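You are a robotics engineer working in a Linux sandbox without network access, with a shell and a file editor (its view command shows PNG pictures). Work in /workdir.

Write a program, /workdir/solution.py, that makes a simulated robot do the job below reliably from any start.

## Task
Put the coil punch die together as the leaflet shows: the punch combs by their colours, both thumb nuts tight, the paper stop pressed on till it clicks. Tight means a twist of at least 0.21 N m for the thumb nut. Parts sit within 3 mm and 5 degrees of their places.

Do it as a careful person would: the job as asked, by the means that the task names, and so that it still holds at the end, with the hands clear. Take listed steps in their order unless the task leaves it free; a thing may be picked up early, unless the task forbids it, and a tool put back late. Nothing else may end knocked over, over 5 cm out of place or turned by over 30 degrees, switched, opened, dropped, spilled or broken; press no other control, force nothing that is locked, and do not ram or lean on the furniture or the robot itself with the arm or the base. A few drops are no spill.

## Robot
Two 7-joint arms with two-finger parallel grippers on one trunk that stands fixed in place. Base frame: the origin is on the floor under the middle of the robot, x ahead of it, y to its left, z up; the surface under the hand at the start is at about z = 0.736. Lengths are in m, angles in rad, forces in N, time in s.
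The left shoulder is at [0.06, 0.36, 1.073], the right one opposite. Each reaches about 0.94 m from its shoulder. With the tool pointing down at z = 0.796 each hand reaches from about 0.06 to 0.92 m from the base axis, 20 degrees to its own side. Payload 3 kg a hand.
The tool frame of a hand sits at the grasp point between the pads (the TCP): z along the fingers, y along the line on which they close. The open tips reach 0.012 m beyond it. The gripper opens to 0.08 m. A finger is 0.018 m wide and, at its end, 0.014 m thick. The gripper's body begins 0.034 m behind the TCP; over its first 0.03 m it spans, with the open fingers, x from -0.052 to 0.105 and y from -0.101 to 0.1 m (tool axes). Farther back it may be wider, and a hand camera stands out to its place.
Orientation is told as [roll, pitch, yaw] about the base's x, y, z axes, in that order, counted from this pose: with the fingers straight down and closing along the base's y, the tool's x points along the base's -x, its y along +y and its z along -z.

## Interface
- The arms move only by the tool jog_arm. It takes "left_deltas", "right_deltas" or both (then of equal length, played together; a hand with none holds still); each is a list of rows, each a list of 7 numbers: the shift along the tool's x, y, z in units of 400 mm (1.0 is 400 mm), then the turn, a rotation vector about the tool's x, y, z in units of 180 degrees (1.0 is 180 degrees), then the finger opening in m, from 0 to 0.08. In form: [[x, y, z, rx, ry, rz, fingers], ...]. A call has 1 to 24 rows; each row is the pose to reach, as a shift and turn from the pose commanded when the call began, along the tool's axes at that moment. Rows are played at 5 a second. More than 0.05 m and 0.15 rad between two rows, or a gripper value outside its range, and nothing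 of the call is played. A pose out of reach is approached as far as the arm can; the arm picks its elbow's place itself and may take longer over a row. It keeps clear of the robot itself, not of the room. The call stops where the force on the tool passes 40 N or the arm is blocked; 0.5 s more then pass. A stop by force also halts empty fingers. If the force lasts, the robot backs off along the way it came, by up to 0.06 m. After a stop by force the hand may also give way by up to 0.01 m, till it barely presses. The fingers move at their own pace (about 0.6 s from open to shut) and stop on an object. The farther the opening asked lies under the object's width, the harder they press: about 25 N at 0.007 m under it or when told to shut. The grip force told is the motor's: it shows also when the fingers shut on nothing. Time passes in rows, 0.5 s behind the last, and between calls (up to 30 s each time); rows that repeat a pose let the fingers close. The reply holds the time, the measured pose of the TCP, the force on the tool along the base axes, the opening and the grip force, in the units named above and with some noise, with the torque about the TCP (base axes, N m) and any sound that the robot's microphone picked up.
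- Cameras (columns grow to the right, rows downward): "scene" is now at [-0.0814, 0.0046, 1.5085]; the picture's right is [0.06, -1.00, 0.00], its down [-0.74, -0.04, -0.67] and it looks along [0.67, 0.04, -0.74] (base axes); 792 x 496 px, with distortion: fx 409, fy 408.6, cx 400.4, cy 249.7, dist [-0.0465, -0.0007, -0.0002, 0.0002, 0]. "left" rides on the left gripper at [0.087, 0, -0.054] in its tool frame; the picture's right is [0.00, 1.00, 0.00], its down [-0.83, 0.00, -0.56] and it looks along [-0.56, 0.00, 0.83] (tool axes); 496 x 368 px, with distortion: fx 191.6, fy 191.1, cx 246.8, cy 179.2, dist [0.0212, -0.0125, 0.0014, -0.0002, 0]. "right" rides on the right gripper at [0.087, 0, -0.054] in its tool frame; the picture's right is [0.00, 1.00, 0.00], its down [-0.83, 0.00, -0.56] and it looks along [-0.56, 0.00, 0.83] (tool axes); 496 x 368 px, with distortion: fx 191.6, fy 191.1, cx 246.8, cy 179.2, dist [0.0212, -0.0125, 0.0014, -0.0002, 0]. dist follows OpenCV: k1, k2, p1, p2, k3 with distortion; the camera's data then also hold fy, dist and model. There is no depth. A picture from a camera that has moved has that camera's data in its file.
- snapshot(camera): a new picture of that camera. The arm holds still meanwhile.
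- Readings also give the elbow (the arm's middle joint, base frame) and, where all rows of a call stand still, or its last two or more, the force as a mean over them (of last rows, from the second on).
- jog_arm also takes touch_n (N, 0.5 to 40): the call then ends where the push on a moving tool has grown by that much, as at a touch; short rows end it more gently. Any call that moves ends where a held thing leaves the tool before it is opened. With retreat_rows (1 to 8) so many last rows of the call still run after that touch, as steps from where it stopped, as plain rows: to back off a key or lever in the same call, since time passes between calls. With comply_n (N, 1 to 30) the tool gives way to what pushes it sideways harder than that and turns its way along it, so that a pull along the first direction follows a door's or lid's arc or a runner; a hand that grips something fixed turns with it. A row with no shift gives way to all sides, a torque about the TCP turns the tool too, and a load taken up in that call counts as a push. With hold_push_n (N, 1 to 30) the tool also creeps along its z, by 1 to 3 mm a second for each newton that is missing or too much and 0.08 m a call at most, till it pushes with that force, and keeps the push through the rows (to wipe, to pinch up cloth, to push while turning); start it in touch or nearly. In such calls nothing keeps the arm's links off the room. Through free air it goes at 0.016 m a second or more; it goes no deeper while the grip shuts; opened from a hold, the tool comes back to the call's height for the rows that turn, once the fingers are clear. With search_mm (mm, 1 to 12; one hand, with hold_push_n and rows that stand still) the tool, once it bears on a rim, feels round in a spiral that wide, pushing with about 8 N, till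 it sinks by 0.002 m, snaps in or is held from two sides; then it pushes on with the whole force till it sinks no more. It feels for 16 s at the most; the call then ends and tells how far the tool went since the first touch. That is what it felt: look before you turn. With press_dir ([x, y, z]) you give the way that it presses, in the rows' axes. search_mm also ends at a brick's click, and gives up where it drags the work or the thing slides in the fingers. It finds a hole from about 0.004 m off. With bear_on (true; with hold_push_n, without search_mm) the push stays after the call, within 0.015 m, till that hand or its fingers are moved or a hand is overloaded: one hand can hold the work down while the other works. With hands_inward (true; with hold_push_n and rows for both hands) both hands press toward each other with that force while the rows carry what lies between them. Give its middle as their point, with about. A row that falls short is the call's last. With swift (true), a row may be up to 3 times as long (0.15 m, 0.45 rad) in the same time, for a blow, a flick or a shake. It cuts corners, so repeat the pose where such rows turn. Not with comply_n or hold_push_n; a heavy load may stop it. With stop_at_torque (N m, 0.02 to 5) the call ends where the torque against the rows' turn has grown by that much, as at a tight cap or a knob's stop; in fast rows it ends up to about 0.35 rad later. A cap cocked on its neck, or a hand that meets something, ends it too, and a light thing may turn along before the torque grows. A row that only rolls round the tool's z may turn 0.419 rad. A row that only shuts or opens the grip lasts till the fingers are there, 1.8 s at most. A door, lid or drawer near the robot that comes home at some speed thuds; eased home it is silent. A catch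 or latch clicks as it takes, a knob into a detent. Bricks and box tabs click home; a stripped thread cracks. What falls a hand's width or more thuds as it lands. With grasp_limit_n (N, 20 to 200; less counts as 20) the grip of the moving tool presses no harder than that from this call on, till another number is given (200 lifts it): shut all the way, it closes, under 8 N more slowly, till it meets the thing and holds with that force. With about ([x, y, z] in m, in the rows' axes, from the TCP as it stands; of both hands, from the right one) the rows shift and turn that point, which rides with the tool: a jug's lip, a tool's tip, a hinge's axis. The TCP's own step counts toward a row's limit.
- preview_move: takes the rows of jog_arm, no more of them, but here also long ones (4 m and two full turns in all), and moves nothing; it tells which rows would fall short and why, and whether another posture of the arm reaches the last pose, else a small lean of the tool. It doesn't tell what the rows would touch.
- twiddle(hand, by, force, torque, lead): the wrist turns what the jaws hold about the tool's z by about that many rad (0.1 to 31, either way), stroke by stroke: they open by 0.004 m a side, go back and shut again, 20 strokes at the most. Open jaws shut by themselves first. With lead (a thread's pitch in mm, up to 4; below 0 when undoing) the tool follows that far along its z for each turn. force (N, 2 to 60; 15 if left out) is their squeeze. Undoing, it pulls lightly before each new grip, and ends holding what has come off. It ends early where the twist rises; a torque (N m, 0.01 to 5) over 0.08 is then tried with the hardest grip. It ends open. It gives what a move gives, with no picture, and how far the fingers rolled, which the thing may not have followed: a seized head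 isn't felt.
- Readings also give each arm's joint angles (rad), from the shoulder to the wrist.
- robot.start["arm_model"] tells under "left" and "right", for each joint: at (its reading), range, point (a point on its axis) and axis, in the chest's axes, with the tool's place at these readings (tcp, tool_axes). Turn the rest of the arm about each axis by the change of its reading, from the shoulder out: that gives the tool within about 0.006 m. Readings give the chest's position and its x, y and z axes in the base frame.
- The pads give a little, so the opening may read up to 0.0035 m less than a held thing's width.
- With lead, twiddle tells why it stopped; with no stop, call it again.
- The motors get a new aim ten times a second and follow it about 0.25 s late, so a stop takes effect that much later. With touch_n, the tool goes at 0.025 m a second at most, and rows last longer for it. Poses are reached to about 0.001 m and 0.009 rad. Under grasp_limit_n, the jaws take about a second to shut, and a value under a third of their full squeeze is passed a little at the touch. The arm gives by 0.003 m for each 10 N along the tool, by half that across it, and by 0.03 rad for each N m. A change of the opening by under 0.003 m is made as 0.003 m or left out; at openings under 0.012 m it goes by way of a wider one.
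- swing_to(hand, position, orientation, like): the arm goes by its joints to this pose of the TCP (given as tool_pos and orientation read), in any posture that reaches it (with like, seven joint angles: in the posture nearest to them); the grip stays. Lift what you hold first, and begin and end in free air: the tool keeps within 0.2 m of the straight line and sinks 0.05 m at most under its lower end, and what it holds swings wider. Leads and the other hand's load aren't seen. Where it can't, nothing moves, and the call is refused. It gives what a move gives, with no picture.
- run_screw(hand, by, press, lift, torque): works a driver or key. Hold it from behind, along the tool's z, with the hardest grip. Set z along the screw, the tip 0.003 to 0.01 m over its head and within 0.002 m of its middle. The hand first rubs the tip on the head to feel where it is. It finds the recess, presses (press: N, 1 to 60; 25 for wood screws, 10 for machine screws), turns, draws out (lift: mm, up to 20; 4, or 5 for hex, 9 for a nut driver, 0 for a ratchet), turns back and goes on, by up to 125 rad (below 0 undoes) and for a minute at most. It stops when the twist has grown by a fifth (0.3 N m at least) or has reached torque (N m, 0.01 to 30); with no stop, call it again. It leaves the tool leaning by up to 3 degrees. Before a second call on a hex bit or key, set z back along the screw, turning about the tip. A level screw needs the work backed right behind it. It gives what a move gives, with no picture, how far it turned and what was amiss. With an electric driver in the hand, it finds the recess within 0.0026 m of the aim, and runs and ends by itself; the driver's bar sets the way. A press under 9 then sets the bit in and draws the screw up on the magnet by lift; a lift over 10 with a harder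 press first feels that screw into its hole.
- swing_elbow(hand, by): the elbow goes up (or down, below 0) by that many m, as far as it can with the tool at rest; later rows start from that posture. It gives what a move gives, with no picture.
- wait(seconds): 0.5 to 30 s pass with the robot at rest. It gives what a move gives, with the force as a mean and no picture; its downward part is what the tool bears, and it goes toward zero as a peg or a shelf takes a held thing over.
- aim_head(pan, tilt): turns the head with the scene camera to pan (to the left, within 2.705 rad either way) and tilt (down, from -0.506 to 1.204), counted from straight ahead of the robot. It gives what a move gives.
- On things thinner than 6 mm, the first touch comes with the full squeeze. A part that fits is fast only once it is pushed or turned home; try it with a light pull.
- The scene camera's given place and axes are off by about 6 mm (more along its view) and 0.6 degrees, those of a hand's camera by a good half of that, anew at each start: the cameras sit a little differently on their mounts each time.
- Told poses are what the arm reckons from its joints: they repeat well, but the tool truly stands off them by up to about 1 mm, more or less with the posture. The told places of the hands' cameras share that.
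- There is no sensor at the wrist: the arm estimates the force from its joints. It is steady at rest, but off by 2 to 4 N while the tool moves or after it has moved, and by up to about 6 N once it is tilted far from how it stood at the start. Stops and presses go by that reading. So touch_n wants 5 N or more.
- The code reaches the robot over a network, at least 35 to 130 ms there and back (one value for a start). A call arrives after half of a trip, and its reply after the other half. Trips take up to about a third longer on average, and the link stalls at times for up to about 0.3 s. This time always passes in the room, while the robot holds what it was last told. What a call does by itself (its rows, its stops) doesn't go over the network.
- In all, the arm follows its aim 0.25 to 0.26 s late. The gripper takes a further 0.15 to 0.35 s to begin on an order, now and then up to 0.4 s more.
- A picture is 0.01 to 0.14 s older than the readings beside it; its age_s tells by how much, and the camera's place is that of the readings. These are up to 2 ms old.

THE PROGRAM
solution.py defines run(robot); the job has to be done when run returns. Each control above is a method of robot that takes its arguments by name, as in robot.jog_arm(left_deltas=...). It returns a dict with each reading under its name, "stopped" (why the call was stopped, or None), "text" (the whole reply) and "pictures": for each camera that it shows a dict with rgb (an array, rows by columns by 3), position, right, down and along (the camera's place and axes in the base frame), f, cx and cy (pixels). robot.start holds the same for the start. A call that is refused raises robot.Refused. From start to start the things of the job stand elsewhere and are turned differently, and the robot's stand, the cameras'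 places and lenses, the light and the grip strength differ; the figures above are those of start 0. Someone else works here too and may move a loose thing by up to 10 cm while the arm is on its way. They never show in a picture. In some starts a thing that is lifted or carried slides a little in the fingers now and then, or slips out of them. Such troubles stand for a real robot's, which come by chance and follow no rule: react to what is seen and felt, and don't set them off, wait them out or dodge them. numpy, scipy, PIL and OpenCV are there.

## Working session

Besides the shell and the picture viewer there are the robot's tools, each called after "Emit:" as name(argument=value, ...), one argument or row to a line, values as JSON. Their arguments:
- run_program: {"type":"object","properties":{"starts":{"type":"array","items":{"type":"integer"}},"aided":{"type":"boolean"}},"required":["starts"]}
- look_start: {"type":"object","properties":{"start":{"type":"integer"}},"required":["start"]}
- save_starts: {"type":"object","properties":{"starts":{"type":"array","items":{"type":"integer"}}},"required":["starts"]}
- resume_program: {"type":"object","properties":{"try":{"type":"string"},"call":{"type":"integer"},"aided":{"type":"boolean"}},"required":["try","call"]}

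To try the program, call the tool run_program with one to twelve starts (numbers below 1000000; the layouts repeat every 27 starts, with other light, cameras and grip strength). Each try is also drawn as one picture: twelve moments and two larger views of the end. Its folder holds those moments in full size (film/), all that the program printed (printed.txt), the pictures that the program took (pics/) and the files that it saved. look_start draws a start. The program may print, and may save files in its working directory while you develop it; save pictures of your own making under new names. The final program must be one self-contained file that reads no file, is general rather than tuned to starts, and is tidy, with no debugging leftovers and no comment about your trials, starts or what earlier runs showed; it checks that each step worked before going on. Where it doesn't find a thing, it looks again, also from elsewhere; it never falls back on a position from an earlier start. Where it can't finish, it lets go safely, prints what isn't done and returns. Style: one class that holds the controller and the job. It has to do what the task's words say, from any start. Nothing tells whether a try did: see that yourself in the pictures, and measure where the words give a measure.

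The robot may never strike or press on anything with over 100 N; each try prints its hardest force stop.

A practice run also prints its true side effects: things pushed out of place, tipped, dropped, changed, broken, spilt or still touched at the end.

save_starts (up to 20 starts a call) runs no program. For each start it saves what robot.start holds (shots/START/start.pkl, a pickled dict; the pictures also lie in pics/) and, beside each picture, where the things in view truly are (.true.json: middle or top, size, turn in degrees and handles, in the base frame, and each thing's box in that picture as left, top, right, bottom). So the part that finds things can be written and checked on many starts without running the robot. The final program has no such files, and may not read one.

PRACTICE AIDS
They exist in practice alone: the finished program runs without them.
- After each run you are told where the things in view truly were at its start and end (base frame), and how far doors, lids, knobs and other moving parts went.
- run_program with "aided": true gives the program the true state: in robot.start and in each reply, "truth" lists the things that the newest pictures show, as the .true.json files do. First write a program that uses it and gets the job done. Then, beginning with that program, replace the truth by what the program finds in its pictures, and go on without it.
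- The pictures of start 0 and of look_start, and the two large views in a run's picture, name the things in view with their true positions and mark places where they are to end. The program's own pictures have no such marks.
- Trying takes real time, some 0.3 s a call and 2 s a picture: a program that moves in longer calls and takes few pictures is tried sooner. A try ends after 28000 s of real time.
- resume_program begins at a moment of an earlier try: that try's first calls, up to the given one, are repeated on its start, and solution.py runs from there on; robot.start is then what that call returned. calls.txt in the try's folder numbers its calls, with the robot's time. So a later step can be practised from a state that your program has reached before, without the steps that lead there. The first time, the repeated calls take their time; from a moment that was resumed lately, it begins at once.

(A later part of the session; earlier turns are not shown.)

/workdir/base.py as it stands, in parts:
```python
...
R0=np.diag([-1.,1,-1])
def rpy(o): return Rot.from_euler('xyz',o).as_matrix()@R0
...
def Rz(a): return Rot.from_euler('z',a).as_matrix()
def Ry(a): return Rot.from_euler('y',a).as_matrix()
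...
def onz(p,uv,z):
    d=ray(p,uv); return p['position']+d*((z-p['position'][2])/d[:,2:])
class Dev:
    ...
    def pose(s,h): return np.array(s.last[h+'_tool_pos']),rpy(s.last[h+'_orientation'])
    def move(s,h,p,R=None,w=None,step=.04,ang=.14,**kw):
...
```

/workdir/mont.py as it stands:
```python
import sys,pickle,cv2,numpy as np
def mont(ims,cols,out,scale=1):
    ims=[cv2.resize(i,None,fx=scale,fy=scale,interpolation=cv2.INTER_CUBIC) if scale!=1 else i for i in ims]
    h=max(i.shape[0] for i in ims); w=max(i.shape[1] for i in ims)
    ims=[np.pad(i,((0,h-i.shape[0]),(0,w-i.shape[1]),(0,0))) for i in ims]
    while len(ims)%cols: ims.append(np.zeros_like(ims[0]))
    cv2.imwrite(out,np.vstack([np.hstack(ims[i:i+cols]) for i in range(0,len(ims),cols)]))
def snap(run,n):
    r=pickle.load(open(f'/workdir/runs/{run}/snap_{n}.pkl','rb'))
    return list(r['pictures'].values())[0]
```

View /workdir/tmp/a.png

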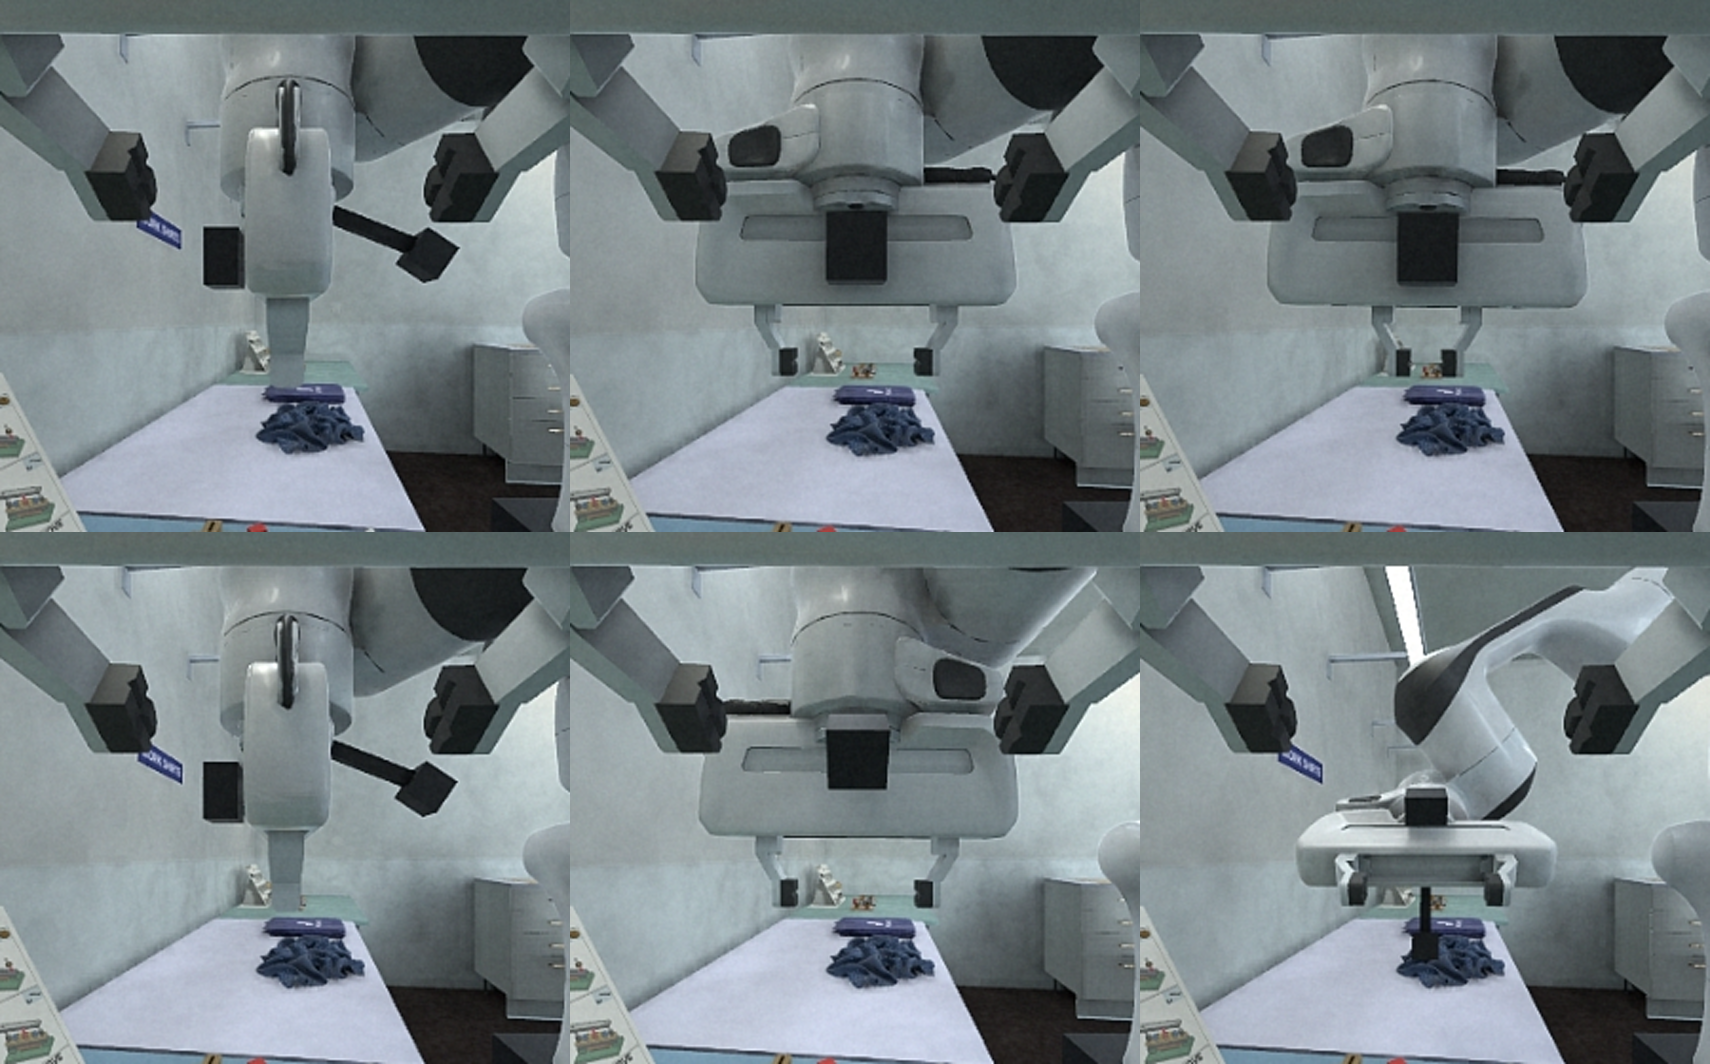

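View /workdir/runs/007_start0/film.png

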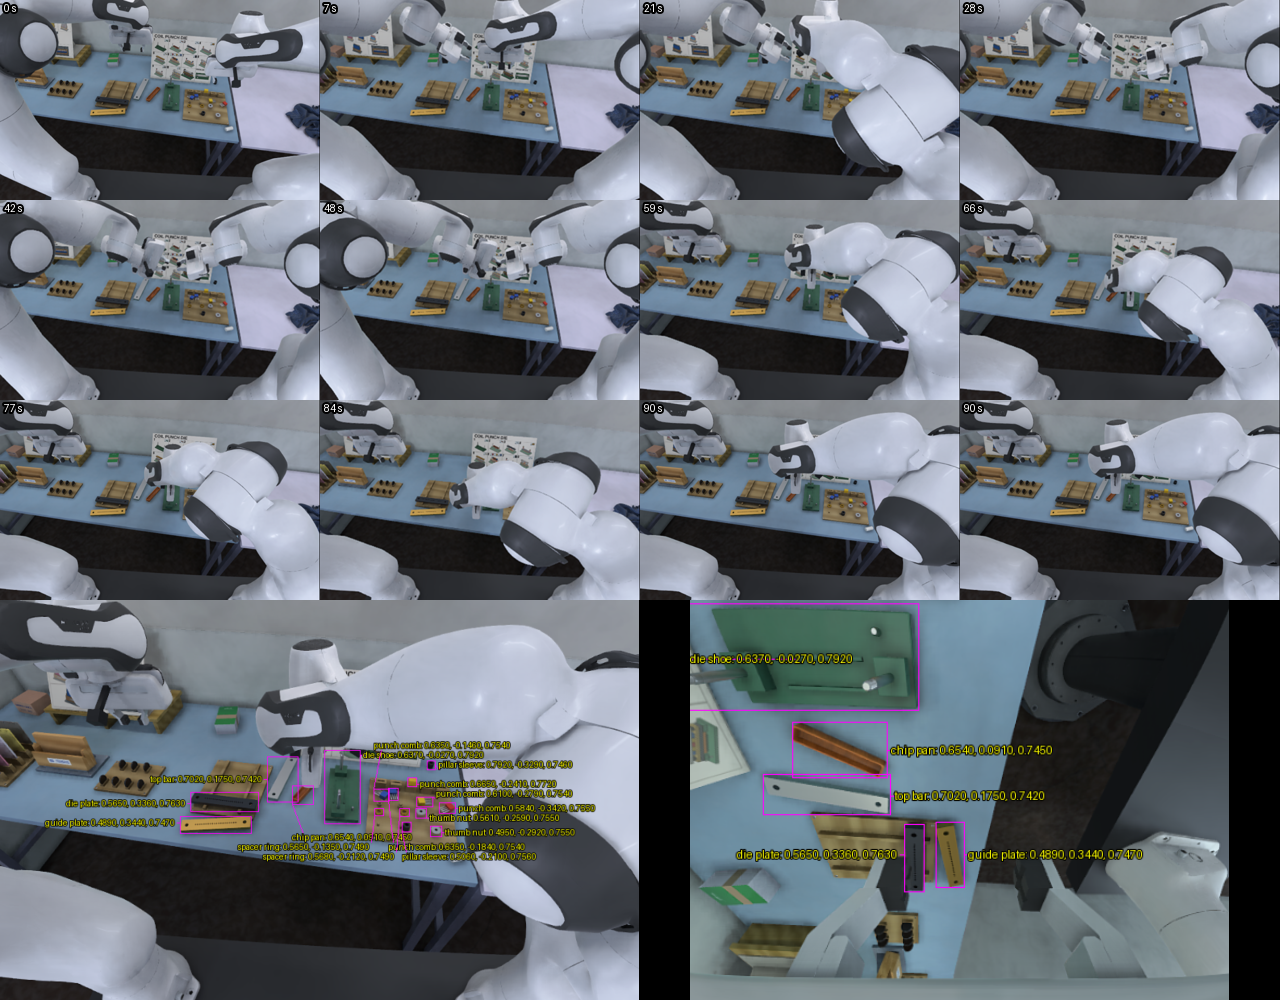

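```bash
cd /workdir; cat >> base.py <<'E'
def proj(p,X):
    X=np.asarray(X,float); d=X-p['position']
    z=d@p['along']; x=d@p['right']/z; y=d@p['down']/z
    k1,k2,p1,p2,k3=p['dist']; r2=x*x+y*y; f=1+k1*r2+k2*r2*r2
    xd=x*f+2*p1*x*y+p2*(r2+2*x*x); yd=y*f+p1*(r2+2*y*y)+2*p2*x*y
    return np.stack([xd*p['f']+p['cx'],yd*p['fy']+p['cy']],-1)
def ortho(p,O,U,V,ur,vr,res,grid=None):
    u=np.arange(ur[0],ur[1],res); v=np.arange(vr[0],vr[1],res)
    X=np.array(O)+u[None,:,None]*np.array(U)+v[:,None,None]*np.array(V)
    m=proj(p,X).astype(np.float32)
    im=cv2.remap(np.ascontiguousarray(p['rgb'][...,::-1]),m[...,0],m[...,1],cv2.INTER_CUBIC)
    if grid:
        for k in range(int(np.ceil(ur[0]/grid)),int(ur[1]/grid)+1):
            c=int(round((k*grid-ur[0])/res)); 
            if c<im.shape[1]: im[::4,c]=(0,255,255); cv2.putText(im,str(round(k*grid*1000)),(c+1,10),0,.33,(0,0,255))
        for k in range(int(np.ceil(vr[0]/grid)),int(vr[1]/grid)+1):
            c=int(round((k*grid-vr[0])/res)); 
            if c<im.shape[0]: im[c,::4]=(0,255,255); cv2.putText(im,str(round(k*grid*1000)),(0,c-1),0,.33,(0,0,255))
    return im
E
python3 -c "
from mont import *
from base import *
ims=[]
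for n,ax,ur in (('y0',0,(-.08,.13)),('y90c',1,(-.11,.11))):
    p=snap('007_start0',n); s=pickle.load(open(f'runs/007_start0/st_{n}.pkl','rb'))
    R=rpy(s['right_orientation']); 
    ims.append(ortho(p,s['right_tool_pos'],R[:,ax],R[:,2],ur,(-.16,.025),.00027,.01))
mont(ims,2,'tmp/a.png')
"
```

```text
(no output)
```

View /workdir/tmp/a.png

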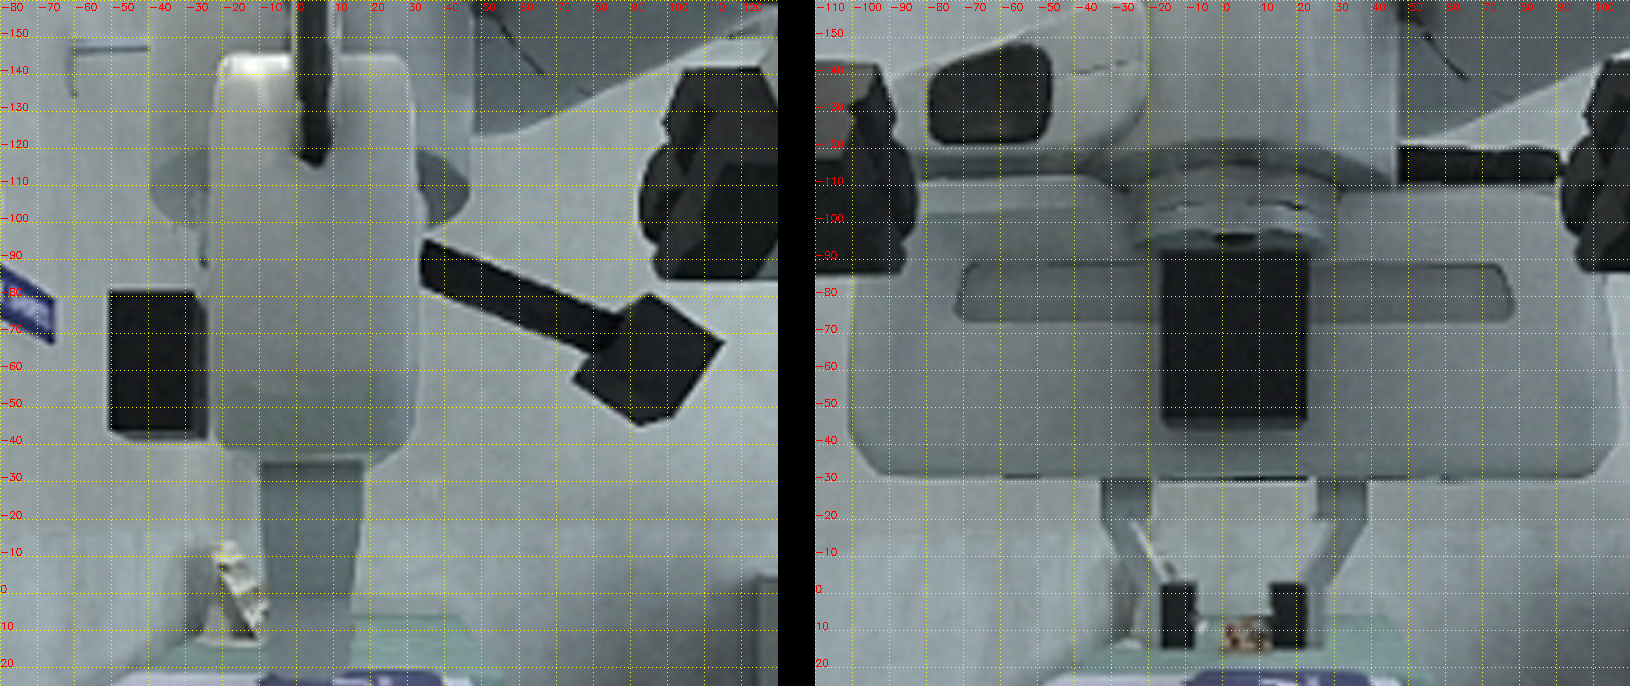

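```bash
cd /workdir; cat > solution.py <<'E'
import sys; sys.path.insert(0,'/workdir')
from base import *
def run(robot):
    d=Dev(robot)
    def T(yaw,p=0): return Rz(yaw)@Ry(p)@R0
    def F(h,wait=True): 
        if wait: d.last=robot.wait(seconds=.5)
        r=d.last
        print(h,r[h+'_tool_pos'],r[h+'_orientation'],'F',r[h+'_ft_force'],'T',r[h+'_torque'],'w',r[h+'_width'],r[h+'_gripper_force'])
    d.move('left',[.5,.45,1.1])
    d.move('right',[.554,-.014,.95],T(0),w=.05); F('right')
    d.move('right',[.554,-.014,.822],touch_n=8); F('right')
    d.move('right',[.554,-.014,.822],w=0,grasp_limit_n=200); F('right')
    for x in (.54,.52,.49):
        d.move('right',[x,-.014,.822],step=.004); F('right',0)
    for y in (.0,.03,.06,.09):
        d.move('right',[.49,y,.822],step=.004); F('right',0)
    d.move('right',[.49,.09,.822],T(-.3),ang=.03); F('right',0)
    p=d.pose('right')[0]
    d.move('right',p,w=.05); F('right')
    d.move('right',p+[0,0,.15])
    d.snap('scene','end')
E
```

```text
(no output)
```

Emit:
run_program(
  starts=[0],
)

```text
start 0: the program ran to its end; ended at 36 s after 19 calls; force stops 0; side effects: none; picture: runs/008_start0/film.png
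truly, at the start (base frame, m): die shoe middle [0.639, -0.027, 0.792], turned -2.0 degrees; chip pan middle [0.654, 0.091, 0.745], turned -29.0 degrees; die plate middle [0.565, 0.336, 0.763], turned -96.0 degrees; guide plate middle [0.489, 0.344, 0.747], turned -84.0 degrees; top bar middle [0.702, 0.175, 0.742], turned 168.0 degrees; punch comb middle [0.635, -0.146, 0.754], turned -36.0 degrees; punch comb middle [0.665, -0.241, 0.772], turned -96.0 degrees; punch comb middle [0.584, -0.342, 0.755], turned 29.0 degrees; punch comb middle [0.61, -0.279, 0.754], turned -175.0 degrees; punch comb middle [0.635, -0.184, 0.754], turned 97.0 degrees; spacer ring middle [0.565, -0.135, 0.749], turned -84.0 degrees; pillar sleeve middle [0.506, -0.21, 0.756], turned 66.0 degrees; spacer ring middle [0.568, -0.212, 0.749], turned -96.0 degrees; pillar sleeve middle [0.792, -0.329, 0.746], turned 1.0 degrees; thumb nut middle [0.561, -0.259, 0.755], turned -78.0 degrees; thumb nut middle [0.495, -0.292, 0.755], turned -155.0 degrees
truly, at the end (base frame, m): die shoe middle [0.625, -0.029, 0.792], turned 1.0 degrees; chip pan middle [0.654, 0.091, 0.745], turned -29.0 degrees; die plate middle [0.565, 0.336, 0.763], turned -96.0 degrees; guide plate middle [0.489, 0.344, 0.747], turned -84.0 degrees; top bar middle [0.702, 0.175, 0.742], turned 168.0 degrees; punch comb middle [0.635, -0.146, 0.754], turned -36.0 degrees; punch comb middle [0.665, -0.241, 0.772], turned -96.0 degrees; punch comb middle [0.584, -0.342, 0.755], turned 29.0 degrees; punch comb middle [0.61, -0.279, 0.754], turned -175.0 degrees; punch comb middle [0.635, -0.184, 0.754], turned 97.0 degrees; spacer ring middle [0.565, -0.135, 0.749], turned -84.0 degrees; pillar sleeve middle [0.506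, -0.21, 0.756], turned 66.0 degrees; spacer ring middle [0.568, -0.212, 0.749], turned -96.0 degrees; pillar sleeve middle [0.792, -0.329, 0.746], turned 1.0 degrees; thumb nut middle [0.561, -0.259, 0.755], turned -78.0 degrees; thumb nut middle [0.495, -0.292, 0.755], turned -155.0 degrees
right [0.5539, -0.0145, 0.9505] [0.0, 0.0, 0.0] F [1.1, 0.4, -3.2] T [-0.05, 0.07, 0.01] w 0.05 0.1
right [0.5542, -0.0132, 0.8221] [0.0, 0.0, 0.0] F [4.0, -1.9, -1.3] T [0.26, 0.36, -0.07] w 0.05 0.0
right [0.5539, -0.0118, 0.8224] [0.0, -0.002, 0.002] F [1.5, 2.2, -2.5] T [0.19, 0.16, 0.28] w 0.0101 25.8
right err [ 5.4 -1.9 -0.1] [-0.    -0.003 -0.004] q [0.387, 0.532, 0.225, 2.046, -0.213, 0.579, 0.764] t 17.6
right [0.5454, -0.0159, 0.8219] [0.0, -0.005, -0.002] F [14.5, 4.3, -0.8] T [-0.07, 0.16, 0.07] w 0.0101 25.2
stopped stopped in row 7 (right hand): the held thing left the tool; the commanded pose is now the measured one
right [0.5188, -0.0151, 0.8219] [0.0, -0.002, 0.0] F [2.5, -2.8, -4.9] T [0.23, 0.28, -0.01] w 0.0 19.7
right [0.4902, -0.0138, 0.8221] [0.0, -0.002, 0.0] F [2.9, -0.5, -2.1] T [0.1, 0.32, 0.08] w 0.0 19.3
right [0.4896, -0.0001, 0.8224] [0.0, 0.0, 0.0] F [0.8, -2.4, -3.7] T [0.35, 0.05, 0.13] w 0.0 19.9
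right [0.4902, 0.03, 0.8212] [0.0, 0.0, 0.0] F [0.3, -1.9, -2.4] T [0.1, 0.01, -0.1] w 0.0 19.6
right [0.4903, 0.0602, 0.8226] [0.0, -0.002, 0.0] F [1.0, -1.7, -1.7] T [0.16, 0.03, 0.07] w 0.0 19.9
right [0.4891, 0.0895, 0.8218] [0.0, 0.0, 0.0] F [1.0, -0.4, -1.3] T [0.03, 0.03, -0.02] w 0.0 19.6
right [0.4905, 0.0906, 0.8218] [0.002, 0.002, -0.302] F [2.0, -1.9, -1.6] T [0.05, 0.35, -0.13] w 0.0 19.5
right [0.4912, 0.0902, 0.8218] [0.0, 0.002, -0.3] F [0.8, 0.1, -3.7] T [-0.19, 0.11, -0.04] w 0.0498 0.0
```

```bash
cd /workdir; cat > solution.py <<'E'
import sys; sys.path.insert(0,'/workdir')
from base import *
def run(robot):
    d=Dev(robot)
    def T(yaw,p=0): return Rz(yaw)@Ry(p)@R0
    def F(h,wait=True): 
        if wait: d.last=robot.wait(seconds=.5)
        r=d.last
        print(h,r[h+'_tool_pos'],r[h+'_orientation'],'F',r[h+'_ft_force'],'T',r[h+'_torque'],'w',r[h+'_width'],r[h+'_gripper_force'])
    d.move('left',[.5,.45,1.1])
    d.move('right',[.554,-.014,.95],T(-1.57),w=.05)
    d.move('right',[.554,-.014,.822],touch_n=8)
    d.move('right',[.554,-.014,.822],w=0,grasp_limit_n=200); F('right')
    for x in (.52,.47):
        d.move('right',[x,-.014,.822],step=.004); F('right',0)
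    d.move('right',d.pose('right')[0],T(0)); F('right',0)
    for y in (.03,.06,.09):
        d.move('right',[.47,y,.822],step=.004); F('right',0)
    p=d.pose('right')[0]
    d.move('right',p,w=.05); F('right')
    d.move('right',p+[0,0,.15])
    d.snap('scene','end')
    # how exactly small steps are followed
    out=[]
    for s in (.01,.001,.0005,.0005,-.0005,.0002,.0002,.0002,0,0,-.001,-.001):
        p=d.pose('right')[0]
        d.last=robot.jog_arm(right_deltas=[[s/.4,0,0,0,0,0,.05]])
        out.append((s*1000,*np.round((d.pose('right')[0]-p)*1000,1)))
    print(np.array(out))
E
```

```text
(no output)
```

Emit:
run_program(
  starts=[0],
)

```text
start 0: the program ran to its end; ended at 44 s after 27 calls; force stops 0; side effects: none; picture: runs/009_start0/film.png
truly, at the start (base frame, m): die shoe middle [0.639, -0.027, 0.792], turned -2.0 degrees; chip pan middle [0.654, 0.091, 0.745], turned -29.0 degrees; die plate middle [0.565, 0.336, 0.763], turned -96.0 degrees; guide plate middle [0.489, 0.344, 0.747], turned -84.0 degrees; top bar middle [0.702, 0.175, 0.742], turned 168.0 degrees; punch comb middle [0.635, -0.146, 0.754], turned -36.0 degrees; punch comb middle [0.665, -0.241, 0.772], turned -96.0 degrees; punch comb middle [0.584, -0.342, 0.755], turned 29.0 degrees; punch comb middle [0.61, -0.279, 0.754], turned -175.0 degrees; punch comb middle [0.635, -0.184, 0.754], turned 97.0 degrees; spacer ring middle [0.565, -0.135, 0.749], turned -84.0 degrees; pillar sleeve middle [0.506, -0.21, 0.756], turned 66.0 degrees; spacer ring middle [0.568, -0.212, 0.749], turned -96.0 degrees; pillar sleeve middle [0.792, -0.329, 0.746], turned 1.0 degrees; thumb nut middle [0.561, -0.259, 0.755], turned -78.0 degrees; thumb nut middle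 [0.495, -0.292, 0.755], turned -155.0 degrees
truly, at the end (base frame, m): die shoe middle [0.537, 0.039, 0.792], turned -27.0 degrees; chip pan middle [0.654, 0.091, 0.745], turned -29.0 degrees; die plate middle [0.565, 0.336, 0.763], turned -96.0 degrees; guide plate middle [0.489, 0.344, 0.747], turned -84.0 degrees; top bar middle [0.702, 0.175, 0.742], turned 168.0 degrees; punch comb middle [0.635, -0.146, 0.754], turned -36.0 degrees; punch comb middle [0.665, -0.241, 0.772], turned -96.0 degrees; punch comb middle [0.584, -0.342, 0.755], turned 29.0 degrees; punch comb middle [0.61, -0.279, 0.754], turned -175.0 degrees; punch comb middle [0.635, -0.184, 0.754], turned 97.0 degrees; spacer ring middle [0.565, -0.135, 0.749], turned -84.0 degrees; pillar sleeve middle [0.506, -0.21, 0.756], turned 66.0 degrees; spacer ring middle [0.568, -0.212, 0.749], turned -96.0 degrees; pillar sleeve middle [0.792, -0.329, 0.746], turned 1.0 degrees; thumb nut middle [0.561, -0.259, 0.755], turned -78.0 degrees; thumb nut middle [0.495, -0.292, 0.755], turned -155.0 degrees
right [0.5539, -0.0143, 0.822] [0.002, -0.002, -1.57] F [3.4, 0.2, -2.3] T [0.08, 0.36, 0.13] w 0.0101 24.6
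right err [ 6.2 -2.6 -1. ] [ 0.002 -0.    -0.008] q [1.086, 0.541, -0.438, 2.094, 0.403, 0.586, 1.941] t 15.9
right [0.5262, -0.0166, 0.821] [0.002, 0.0, -1.578] F [18.7, -1.3, -0.4] T [-0.28, 0.53, -0.03] w 0.0101 25.1
right [0.4694, -0.0144, 0.821] [0.002, -0.002, -1.578] F [16.4, -3.4, -5.2] T [0.15, 0.43, -0.04] w 0.0101 25.3
right err [-6.5  1.9  0.7] [0.    0.    0.011] q [0.974, 0.403, -0.243, 2.278, 0.206, 0.48, 0.557] t 22.4
right [0.4629, -0.0125, 0.8217] [0.0, 0.0, 0.011] F [0.4, -2.8, -2.2] T [0.11, 0.01, 0.0] w 0.0101 24.8
right [0.4687, 0.0285, 0.8206] [0.0, 0.007, 0.014] F [-6.2, -8.4, -0.3] T [0.22, -0.02, 0.0] w 0.0099 24.9
right [0.4731, 0.0588, 0.8218] [0.0, 0.004, 0.009] F [2.5, -9.5, -4.4] T [0.27, 0.23, 0.04] w 0.0099 25.0
right [0.4726, 0.0886, 0.8217] [0.0, 0.002, 0.009] F [7.7, -8.8, -5.3] T [0.17, 0.09, 0.15] w 0.0099 25.3
right [0.4726, 0.0886, 0.8216] [0.001, 0.002, 0.01] F [1.5, -0.1, -3.1] T [-0.04, 0.14, 0.01] w 0.05 0.0
right err [-3.   3.8  4.4] [ 0.001 -0.002 -0.   ] q [1.087, 0.295, -0.269, 1.944, 0.099, 0.915, 0.759] t 34.3
[[10.  -9.7  0.8 -0.9]
 [ 1.  -0.9  0.   0. ]
 [ 0.5 -1.  -0.3  0.2]
 [ 0.5  0.1 -0.1 -0.1]
 [-0.5  0.   0.   0. ]
 [ 0.2  0.   0.   0. ]
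 [ 0.2  0.   0.   0. ]
 [ 0.2  0.   0.   0. ]
 [ 0.   0.   0.   0. ]
 [ 0.   0.   0.   0. ]
 [-1.   0.9  0.1  0.1]
 [-1.   0.5  0.1  0.1]]
```

```bash
cd /workdir
mkdir -p src; cat > src/geo.py <<'E'
import itertools
from types import SimpleNamespace as Record

import cv2
import numpy as np
from scipy.spatial.transform import Rotation

X, Y, Z = np.eye(3)
MM = 0.001


# ---------------------------------------------------------------- geometry

def frame(p=(0, 0, 0), R=None):
    """A 4x4 pose from a place and a rotation matrix."""
    T = np.eye(4)
    T[:3, 3] = p
    if R is not None:
        T[:3, :3] = R
    return T


def turn(axis, angle=1.0):
    """A 4x4 pose that turns about an axis through the origin."""
    return frame(R=Rotation.from_rotvec(np.asarray(axis, float) * angle).as_matrix())


def inv(T):
    return frame(-T[:3, :3].T @ T[:3, 3], T[:3, :3].T)


def apply(T, P):
    return np.asarray(P) @ T[:3, :3].T + T[:3, 3]


def norm(v):
    return np.sqrt(np.sum(np.square(v), axis=-1))


def unit(v):
    return v / np.maximum(norm(v), 1e-12)[..., None]


def rotvec(R):
    return Rotation.from_matrix(R).as_rotvec()


def nudged(T, step):
    """The pose shifted by step[:3] and turned about its own origin by step[3:], both in outer axes."""
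    return frame(T[:3, 3] + step[:3], Rotation.from_rotvec(step[3:]).as_matrix() @ T[:3, :3])


def offset(A, B):
    """The step that takes pose A to pose B."""
    return np.r_[B[:3, 3] - A[:3, 3], rotvec(B[:3, :3] @ A[:3, :3].T)]


def box(centre, size, T=np.eye(4)):
    """A solid block, given in mm. A row holds the rotation, the middle, the half sizes and 'is round'."""
    T = frame(np.array(centre) * MM) @ T
    return np.r_[T[:3, :3].ravel(), T[:3, 3], np.array(size) * MM / 2, 0]


def rod(centre, diameter, length):
    """A solid cylinder along z, given in mm."""
    return np.r_[box(centre, (diameter, diameter, length))[:-1], 1]


def placed(solids, T):
    out = np.array(solids, float).reshape(-1, 16)
    out[:, :9] = (T[:3, :3] @ out[:, :9].reshape(-1, 3, 3)).reshape(-1, 9)
    out[:, 9:12] = apply(T, out[:, 9:12])
    return out


def inside_axes(solids, P):
    """The points in the axes of each solid: solids x points x 3."""
    return (P[None] - solids[:, None, 9:12]) @ solids[:, :9].reshape(-1, 3, 3)


def distance(solids, P):
    """Signed distance from each solid to each point: solids x points."""
    L = inside_axes(solids, P)
    q = np.abs(L) - solids[:, None, 12:15]
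    rounds = solids[:, 15] > 0
    q[rounds, :, 0] = np.hypot(L[rounds, :, 0], L[rounds, :, 1]) - solids[rounds, 12:13]
    q[rounds, :, 1] = -1
    return norm(np.maximum(q, 0)) + np.minimum(q.max(-1), 0)


def hidden(solids, P, eye, slack=0.25 * MM):
    """Which of the points lie behind one of the solids, seen from the eye."""
    if not len(P):
        return np.zeros(0, bool)
    middle = P.mean(0)
    line = middle - eye
    along = np.clip((solids[:, 9:12] - eye) @ line / (line @ line), 0, 1)
    gap = distance_to_own(solids, eye + along[:, None] * line)
    solids = solids[gap < norm(P - middle).max() + norm(solids[:, 12:15])]
    if not len(solids):
        return np.zeros(len(P), bool)
    a = inside_axes(solids, P)
    d = inside_axes(solids, eye[None]) - a + 1e-12
    half = solids[:, None, 12:15] - slack
    t1, t2 = (-half - a) / d, (half - a) / d
    enter, leave = np.minimum(t1, t2), np.maximum(t1, t2)
    rounds = solids[:, 15] > 0
    a, d = a[rounds, :, :2], d[rounds, :, :2]
    dd, ad = (d * d).sum(-1), (a * d).sum(-1)
    root = ad ** 2 - dd * ((a * a).sum(-1) - half[rounds, :, 0] ** 2)
    root = np.where(root > 0, np.sqrt(np.abs(root)), -1.0)
    enter[rounds, :, 0], leave[rounds, :, 0] = (-ad - root) / dd, (-ad + root) / dd
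    return (np.maximum(enter.max(-1), 0) < np.minimum(leave.min(-1), 1)).any(0)


def distance_to_own(solids, P):
    return norm(P - solids[:, 9:12])
E
cat > src/vis.py <<'E'


# ---------------------------------------------------------------- shapes and their edges

def box_edges(solid, spacing):
    """Points on a block's edges. A row holds place, direction, the two face normals and the two face widths."""
    half, rows = solid[12:15], []
    for k, sa, sb in itertools.product(range(3), (-1, 1), (-1, 1)):
        a, b = (k + 1) % 3, (k + 2) % 3
        span = half[k] - min(2 * MM, half[k] / 2)
        for s in np.linspace(-span, span, int(np.clip(2 * span / spacing + 1, 2, 40))):
            E = np.eye(3)
            rows.append(np.r_[s * E[k] + sa * half[a] * E[a] + sb * half[b] * E[b], E[k], sa * E[a], sb * E[b],
                              2 * half[b], 2 * half[a]])
    return moved_edges(np.array(rows), solid)


def circle_edges(centre, radius, facing, spacing, wall=None):
    """Points on the rim of a rod of length wall, or on the mouth of a hole."""
    angles = np.linspace(0, 2 * np.pi, int(max(8, 2 * np.pi * radius / spacing)) // 2 * 2, endpoint=False)
    out = np.c_[np.cos(angles), np.sin(angles), 0 * angles]
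    up = np.tile(facing * Z, (len(out), 1))
    widths = np.tile([2 * radius, wall] if wall else [1, 1], (len(out), 1))
    return np.c_[centre + radius * out, np.cross(Z, out), up, out if wall else up, widths]


def moved_edges(rows, solid):
    R = solid[:9].reshape(3, 3)
    rows[:, :12] = (rows[:, :12].reshape(-1, 4, 3) @ R.T).reshape(-1, 12)
    rows[:, :3] += solid[9:12]
    return rows


def shape(solids, holes=(), spacing=2.0, unseen=(), **more):
    """A rigid thing: its solids, and the edges to be looked for in pictures.

    holes are (x, y, z, diameter, facing) in mm; unseen solids block views and hands but show no edges.
    """
    spacing *= MM
    edges = [circle_edges(np.array(h[:3]) * MM, h[3] * MM / 2, h[4], min(spacing, 1.5 * MM)) for h in holes]
    for s in solids:
        if s[15]:
            edges += [moved_edges(circle_edges(k * s[14] * Z, s[12], k, min(spacing, 2 * MM), 2 * s[14]), s)
                      for k in (-1, 1) if s[12] > 2 * MM]
        else:
            edges.append(box_edges(s, spacing))
    every, edges = np.array(list(solids) + list(unseen)), np.vstack(edges)
    edges = edges[distance(every, edges[:, :3] + 0.3 * MM * edges[:, 6:9] + 0.3 * MM * edges[:, 9:12]
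                           ).min(0) > -0.4 * MM]
    return Record(solids=every, rods=[s for s in solids if s[15]], edges=edges, spacing=min(spacing, 2.5 * MM),
                  radius=(norm(every[:, 9:12]) + norm(every[:, 12:15])).max(), **more)


def outline(form, eye, focal):
    """The edge points of a shape that show from the eye (in its own axes): places, directions, trust."""
    E = form.edges
    sight = eye - E[:, :3]
    far = norm(sight)
    facing = np.c_[(E[:, 6:9] * sight).sum(1), (E[:, 9:12] * sight).sum(1)] / far[:, None]
    width = facing * E[:, 12:14] * focal / far[:, None]
    trust = np.where(((width > 0.4) & (width < 3)).any(1), 0.25, 1.0)
    keep = facing.max(1) > 0.05
    P, D, W = [E[keep, :3]], [E[keep, 3:6]], [trust[keep]]
    for s in form.rods:
        to_eye = (eye - s[9:12]) * (1, 1, 0)
        sine = s[12] / max(norm(to_eye), 1e-9)
        if sine < 0.5:
            heights = np.linspace(-1, 1, max(2, int(2 * s[14] / form.spacing)))[:, None] * (s[14] - MM) * Z
            for side in (-1, 1):
                out = sine * unit(to_eye) + side * np.sqrt(1 - sine ** 2) * np.cross(Z, unit(to_eye))
                P.append(s[9:12] + s[12] * out + heights)
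                D.append(np.tile(Z, (len(heights), 1)))
                W.append(np.ones(len(heights)))
    P, D, W = np.vstack(P), np.vstack(D), np.concatenate(W)
    keep = ~hidden(form.solids, P, eye)
    return P[keep], D[keep], W[keep]


# ---------------------------------------------------------------- pictures

def project(view, P):
    """Pixels of base-frame points, and the points in the camera's axes."""
    C = (P - view.T[:3, 3]) @ view.T[:3, :3]
    xy = np.clip(C[..., :2] / np.maximum(C[..., 2:], 1e-3), -2, 2)
    x, y = xy[..., 0], xy[..., 1]
    k1, k2, p1, p2 = view.dist[:4]
    r2 = x * x + y * y
    bend = 1 + k1 * r2 + k2 * r2 * r2
    return np.stack([(x * bend + 2 * p1 * x * y + p2 * (r2 + 2 * x * x)) * view.K[0, 0] + view.K[0, 2],
                     (y * bend + p1 * (r2 + 2 * y * y) + 2 * p2 * x * y) * view.K[1, 1] + view.K[1, 2]], -1), C


def rays(view, pixels):
    flat = cv2.undistortPoints(np.asarray(pixels, float).reshape(-1, 1, 2), view.K, view.dist).reshape(-1, 2)
    return unit(np.c_[flat, np.ones(len(flat))] @ view.T[:3, :3].T)


def sample(image, uv, how=cv2.INTER_LINEAR):
    """The image's values at any array of pixels."""
    flat = uv.reshape(-1, 2).astype(np.float32)
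    grid = np.zeros((len(flat) // 512 + 1, 512, 2), np.float32)
    grid.reshape(-1, 2)[:len(flat)] = flat
    out = cv2.remap(image, grid, None, how, borderMode=cv2.BORDER_REPLICATE)
    return out.reshape((-1,) + image.shape[2:])[:len(flat)].reshape(uv.shape[:-1] + image.shape[2:])


def in_picture(view, uv, C, border=4):
    h, w = view.image.shape[:2]
    return (C[..., 2] > 0.02) & (uv > border).all(-1) & (uv[..., 0] < w - 1 - border) & (uv[..., 1] < h - 1 - border)


def seen_edges(form, T, view, others):
    """The edge points of a shape at pose T that this view can show, in the shape's axes."""
    eye = view.T[:3, 3]
    P, D, W = outline(form, apply(inv(T), eye), view.K[0, 0])
    world = apply(T, P)
    keep = in_picture(view, *project(view, world))
    keep[keep] = ~hidden(view.robot, world[keep], eye, -1.5 * MM)
    if others is not None and len(others):
        keep[keep] = ~hidden(others, world[keep], eye)
    return P[keep], D[keep], W[keep]


def edge_normals(view, P, D):
    """Pixels of edge points, the edges' normals there, and how the pixels' shift along them follows the points."""
    uv, C = project(view, P)
    xy, d = C[..., :2] / C[..., 2:], D @ view.T[:3, :3]
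    along = unit(d[..., :2] - xy * d[..., 2:])
    n = np.stack([-along[..., 1], along[..., 0]], -1)
    slope = np.concatenate([n, -(n * xy).sum(-1, keepdims=True)], -1) * view.K[0, 0] / C[..., 2:]
    return uv, n, slope @ view.T[:3, :3].T


def find_edges(view, uv, n, reach):
    """How far along its normal the picture's edge lies from each pixel, and how clear that edge is (0 to 1)."""
    steps = np.arange(-reach - 1, reach + 1.01, 0.5)
    G = sample(view.slopes, uv[:, None] + steps[:, None] * n[:, None], cv2.INTER_CUBIC)
    change = norm(G[..., :3] * n[:, None, :1] + G[..., 3:] * n[:, None, 1:])
    before, mid, after = change[:, :-2], change[:, 1:-1], change[:, 2:]
    worth = np.sqrt(mid) * ((mid >= before) & (mid > after)) * np.exp(-0.5 * (steps[1:-1] / reach) ** 2)
    rows, best = np.arange(len(uv)), worth.argmax(1)
    before, mid, after = before[rows, best], mid[rows, best], after[rows, best]
    shift = steps[1:-1][best] + 0.25 * np.clip((after - before) / np.maximum(2 * mid - before - after, 1e-9), -1, 1)
    return shift, (worth[rows, best] > 0) * mid ** 2 / (mid ** 2 + (3 * view.grain) ** 2)


def make_view(picture, T, robot):
    """A picture made ready for measuring; robot holds the solids of the hands as they stood."""
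    image = picture['rgb'].astype(np.float32)
    smooth = cv2.GaussianBlur(image, (0, 0), 0.6)
    gx, gy = (cv2.Sobel(smooth, cv2.CV_32F, k, 1 - k, ksize=3) / 8 for k in (1, 0))
    K = np.array([[picture['f'], 0, picture['cx']], [0, picture.get('fy', picture['f']), picture['cy']], [0, 0, 1]])
    return Record(image=smooth, slopes=np.dstack([gx, gy]), grain=max(float(np.median(norm(gx))), 0.7), K=K,
                  dist=np.array(picture.get('dist', np.zeros(5)), float), T=T, robot=robot)
E
cat > dev.py <<'E'
import pickle,glob,json,sys,os,time
for f in ('geo','vis'): exec(open(f'/workdir/src/{f}.py').read())
np.set_printoptions(precision=3,suppress=True,linewidth=180)
def told(p):
    R=np.array([p['right'],p['down'],p['along']]).T
    return frame(p['position'],Rotation.from_matrix(R).as_matrix())
CAMN=frame([.087,0,-.054],Rotation.from_matrix(np.array([[0,1,0],[-.827,0,-.562],[-.562,0,.827]]).T).as_matrix())
def fingers(w):
    out=[box((0,0,-72),(44,204,76))]
    for s in (-1,1):
        out+=[box((0,s*(w*500+7),3),(18,14,18)),box((0,s*(w*500+14),-12),(20,11,26),turn(X,s*.5)),box((0,s*(w*500+19),-27),(21,14,16))]
    return np.array(out)
def old(run,n,w=.08):
    p=list(pickle.load(open(f'/workdir/runs/{run}/snap_{n}.pkl','rb'))['pictures'].values())[0]
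    T=told(p); v=make_view(p,T,placed(fingers(w),T@inv(CAMN))); v.told=T; v.rgb=p['rgb']; return v
def draw(v,items,k=4,pad=12,flip=True,others=None,size=None):
    pts=[]
    for form,T in items:
        P,D,W=seen_edges(form,T,v,others); pts.append(project(v,apply(T,P))[0])
    pts=np.vstack(pts)
    if not len(pts): return np.zeros((10,10,3),np.uint8)
    lo=np.maximum(pts.min(0)-pad,0).astype(int); hi=(pts.max(0)+pad).astype(int)
    c=np.ascontiguousarray(v.rgb[lo[1]:hi[1],lo[0]:hi[0],::-1])
    if size: k=size/max(c.shape[:2])
    im=cv2.resize(c,None,fx=k,fy=k,interpolation=cv2.INTER_CUBIC)
    for q in ((pts-lo+.5)*k-.5): cv2.circle(im,(int(round(q[0])),int(round(q[1]))),1,(255,0,255),-1)
    return im[::-1,::-1].copy() if flip else im
from mont import mont
def pfit(build,x0,free,views,reaches=(8,6,4,3,2,2,1.5,1.5),eye=None,scale=None):
    """build(x)->list of (form,T); fits entries of dict x0 named in free, plus hand-eye if eye is None"""
    x=dict(x0); E=np.eye(4) if eye is None else eye
    for reach in reaches:
        A=[];b=[];w=[]
        items=build(x); alt=[build({**x,k:x[k]+1e-3}) for k in free]
        for v in views:
            v.T=v.told@E
            for i,(form,T) in enumerate(items):
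                e=apply(inv(T),v.T[:3,3])
                P,D,W=seen_edges(form,T,v,None)
                if not len(P): continue
                Pw=apply(T,P); uv,n,g=edge_normals(v,Pw,D@T[:3,:3].T); s,c=find_edges(v,uv,n,reach)
                J=[]
                for a in alt:
                    f2,T2=a[i]; P2=apply(T2,outline(f2,apply(inv(T2),v.T[:3,3]),v.K[0,0])[0])
                    from scipy.spatial import cKDTree
                    dd,j=cKDTree(P2).query(Pw); J.append(((P2[j]-Pw)*g).sum(1)/1e-3*(dd<2e-5))
                if eye is None:
                    gc=g@v.T[:3,:3]; C=apply(inv(v.T),Pw); J+=list((-gc*MM).T)+list((-np.cross(C,gc)*.01).T)
                A.append(np.array(J).T); b.append(s); w.append(c*W)
        A=np.vstack(A);b=np.concatenate(b);w=np.concatenate(w); d=np.zeros(A.shape[1])
        for it in range(5):
            ww=w/(1+((b-A@d)/(reach*.3 if it else reach))**2)
            d=np.linalg.solve(A.T@(A*ww[:,None])+.3*np.eye(A.shape[1]),A.T@(ww*b))
        for k,dk in zip(free,d): x[k]+=dk
        if eye is None: E=E@nudged(np.eye(4),np.r_[d[-6:-3]*MM,d[-3:]*.01])
    r=b-A@d
    print('n',len(b),'med|r|',np.median(np.abs(r[w>.5])).round(3),{k:round(float(x[k]),2) for k in free},'eye',offset(np.eye(4),E)*1000)
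    return x,E
def at(x,y,z,yaw): return frame(np.array([x,y,z])*MM)@turn(Z,np.radians(yaw))
E
cat > tmp/m1.py <<'E'
exec(open('/workdir/dev.py').read())
V=[old('006_start0',n) for n in 'pil1 shoe1 shoe2 pil2 top ring2 blue2'.split()]
def build(x):
    g=Record(**x)
    S=[box((0,0,g.h/2),(220,100,g.h))]
    for s in (-1,1):
        S+=[box((s*g.bx,g.py,(g.h+g.bh)/2),(g.bl,g.bw,g.bh-g.h)),rod((s*g.px,g.py,(g.bh+g.sh)/2),g.pd,g.sh-g.bh),rod((s*g.px,g.py,(g.top+g.sh)/2),g.td,g.top-g.sh),
            box((0,g.py+s*g.ry,g.h+g.rh/2),(g.rl,g.rw,g.rh))]
    S.append(rod((g.qx,g.qy,g.h+g.qh/2),g.qd,g.qh))
    return [(shape(S,spacing=3),at(g.x,g.y,g.z,g.yaw))]
x=dict(x=639,y=-27,z=736,yaw=-2,h=12,bx=85,py=12,bh=32,bl=36,bw=40,px=85,sh=96,pd=10,td=8,top=113,ry=16,rh=3,rl=100,rw=3,qx=-70,qy=-32,qh=12,qd=6)
x,E=pfit(build,x,['x','y','z','yaw'],V)
x,E=pfit(build,x,list(x),V,(5,4,3,2,2,1.5,1.5))
pickle.dump(E,open('/workdir/tmp/E_right.pkl','wb'))
mont([draw(v,build(x),size=780) for v in V[:4]],2,'/workdir/tmp/a.png')
E
time python3 tmp/m1.py
```

```text
Traceback (most recent call last):
  File "/workdir/tmp/m1.py", line 12, in <module>
    x,E=pfit(build,x,['x','y','z','yaw'],V)
        ~~~~^^^^^^^^^^^^^^^^^^^^^^^^^^^^^^^
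  File "<string>", line 41, in pfit
  File "<string>", line 137, in find_edges
  File "<string>", line 103, in sample
cv2.error: OpenCV(4.12.0) /io/opencv/modules/imgproc/src/imgwarp.cpp:1799: error: (-215:Assertion failed) _src.channels() <= 4 in function 'remap'


real	0m0.534s
user	0m0.554s
sys	0m0.100s
```

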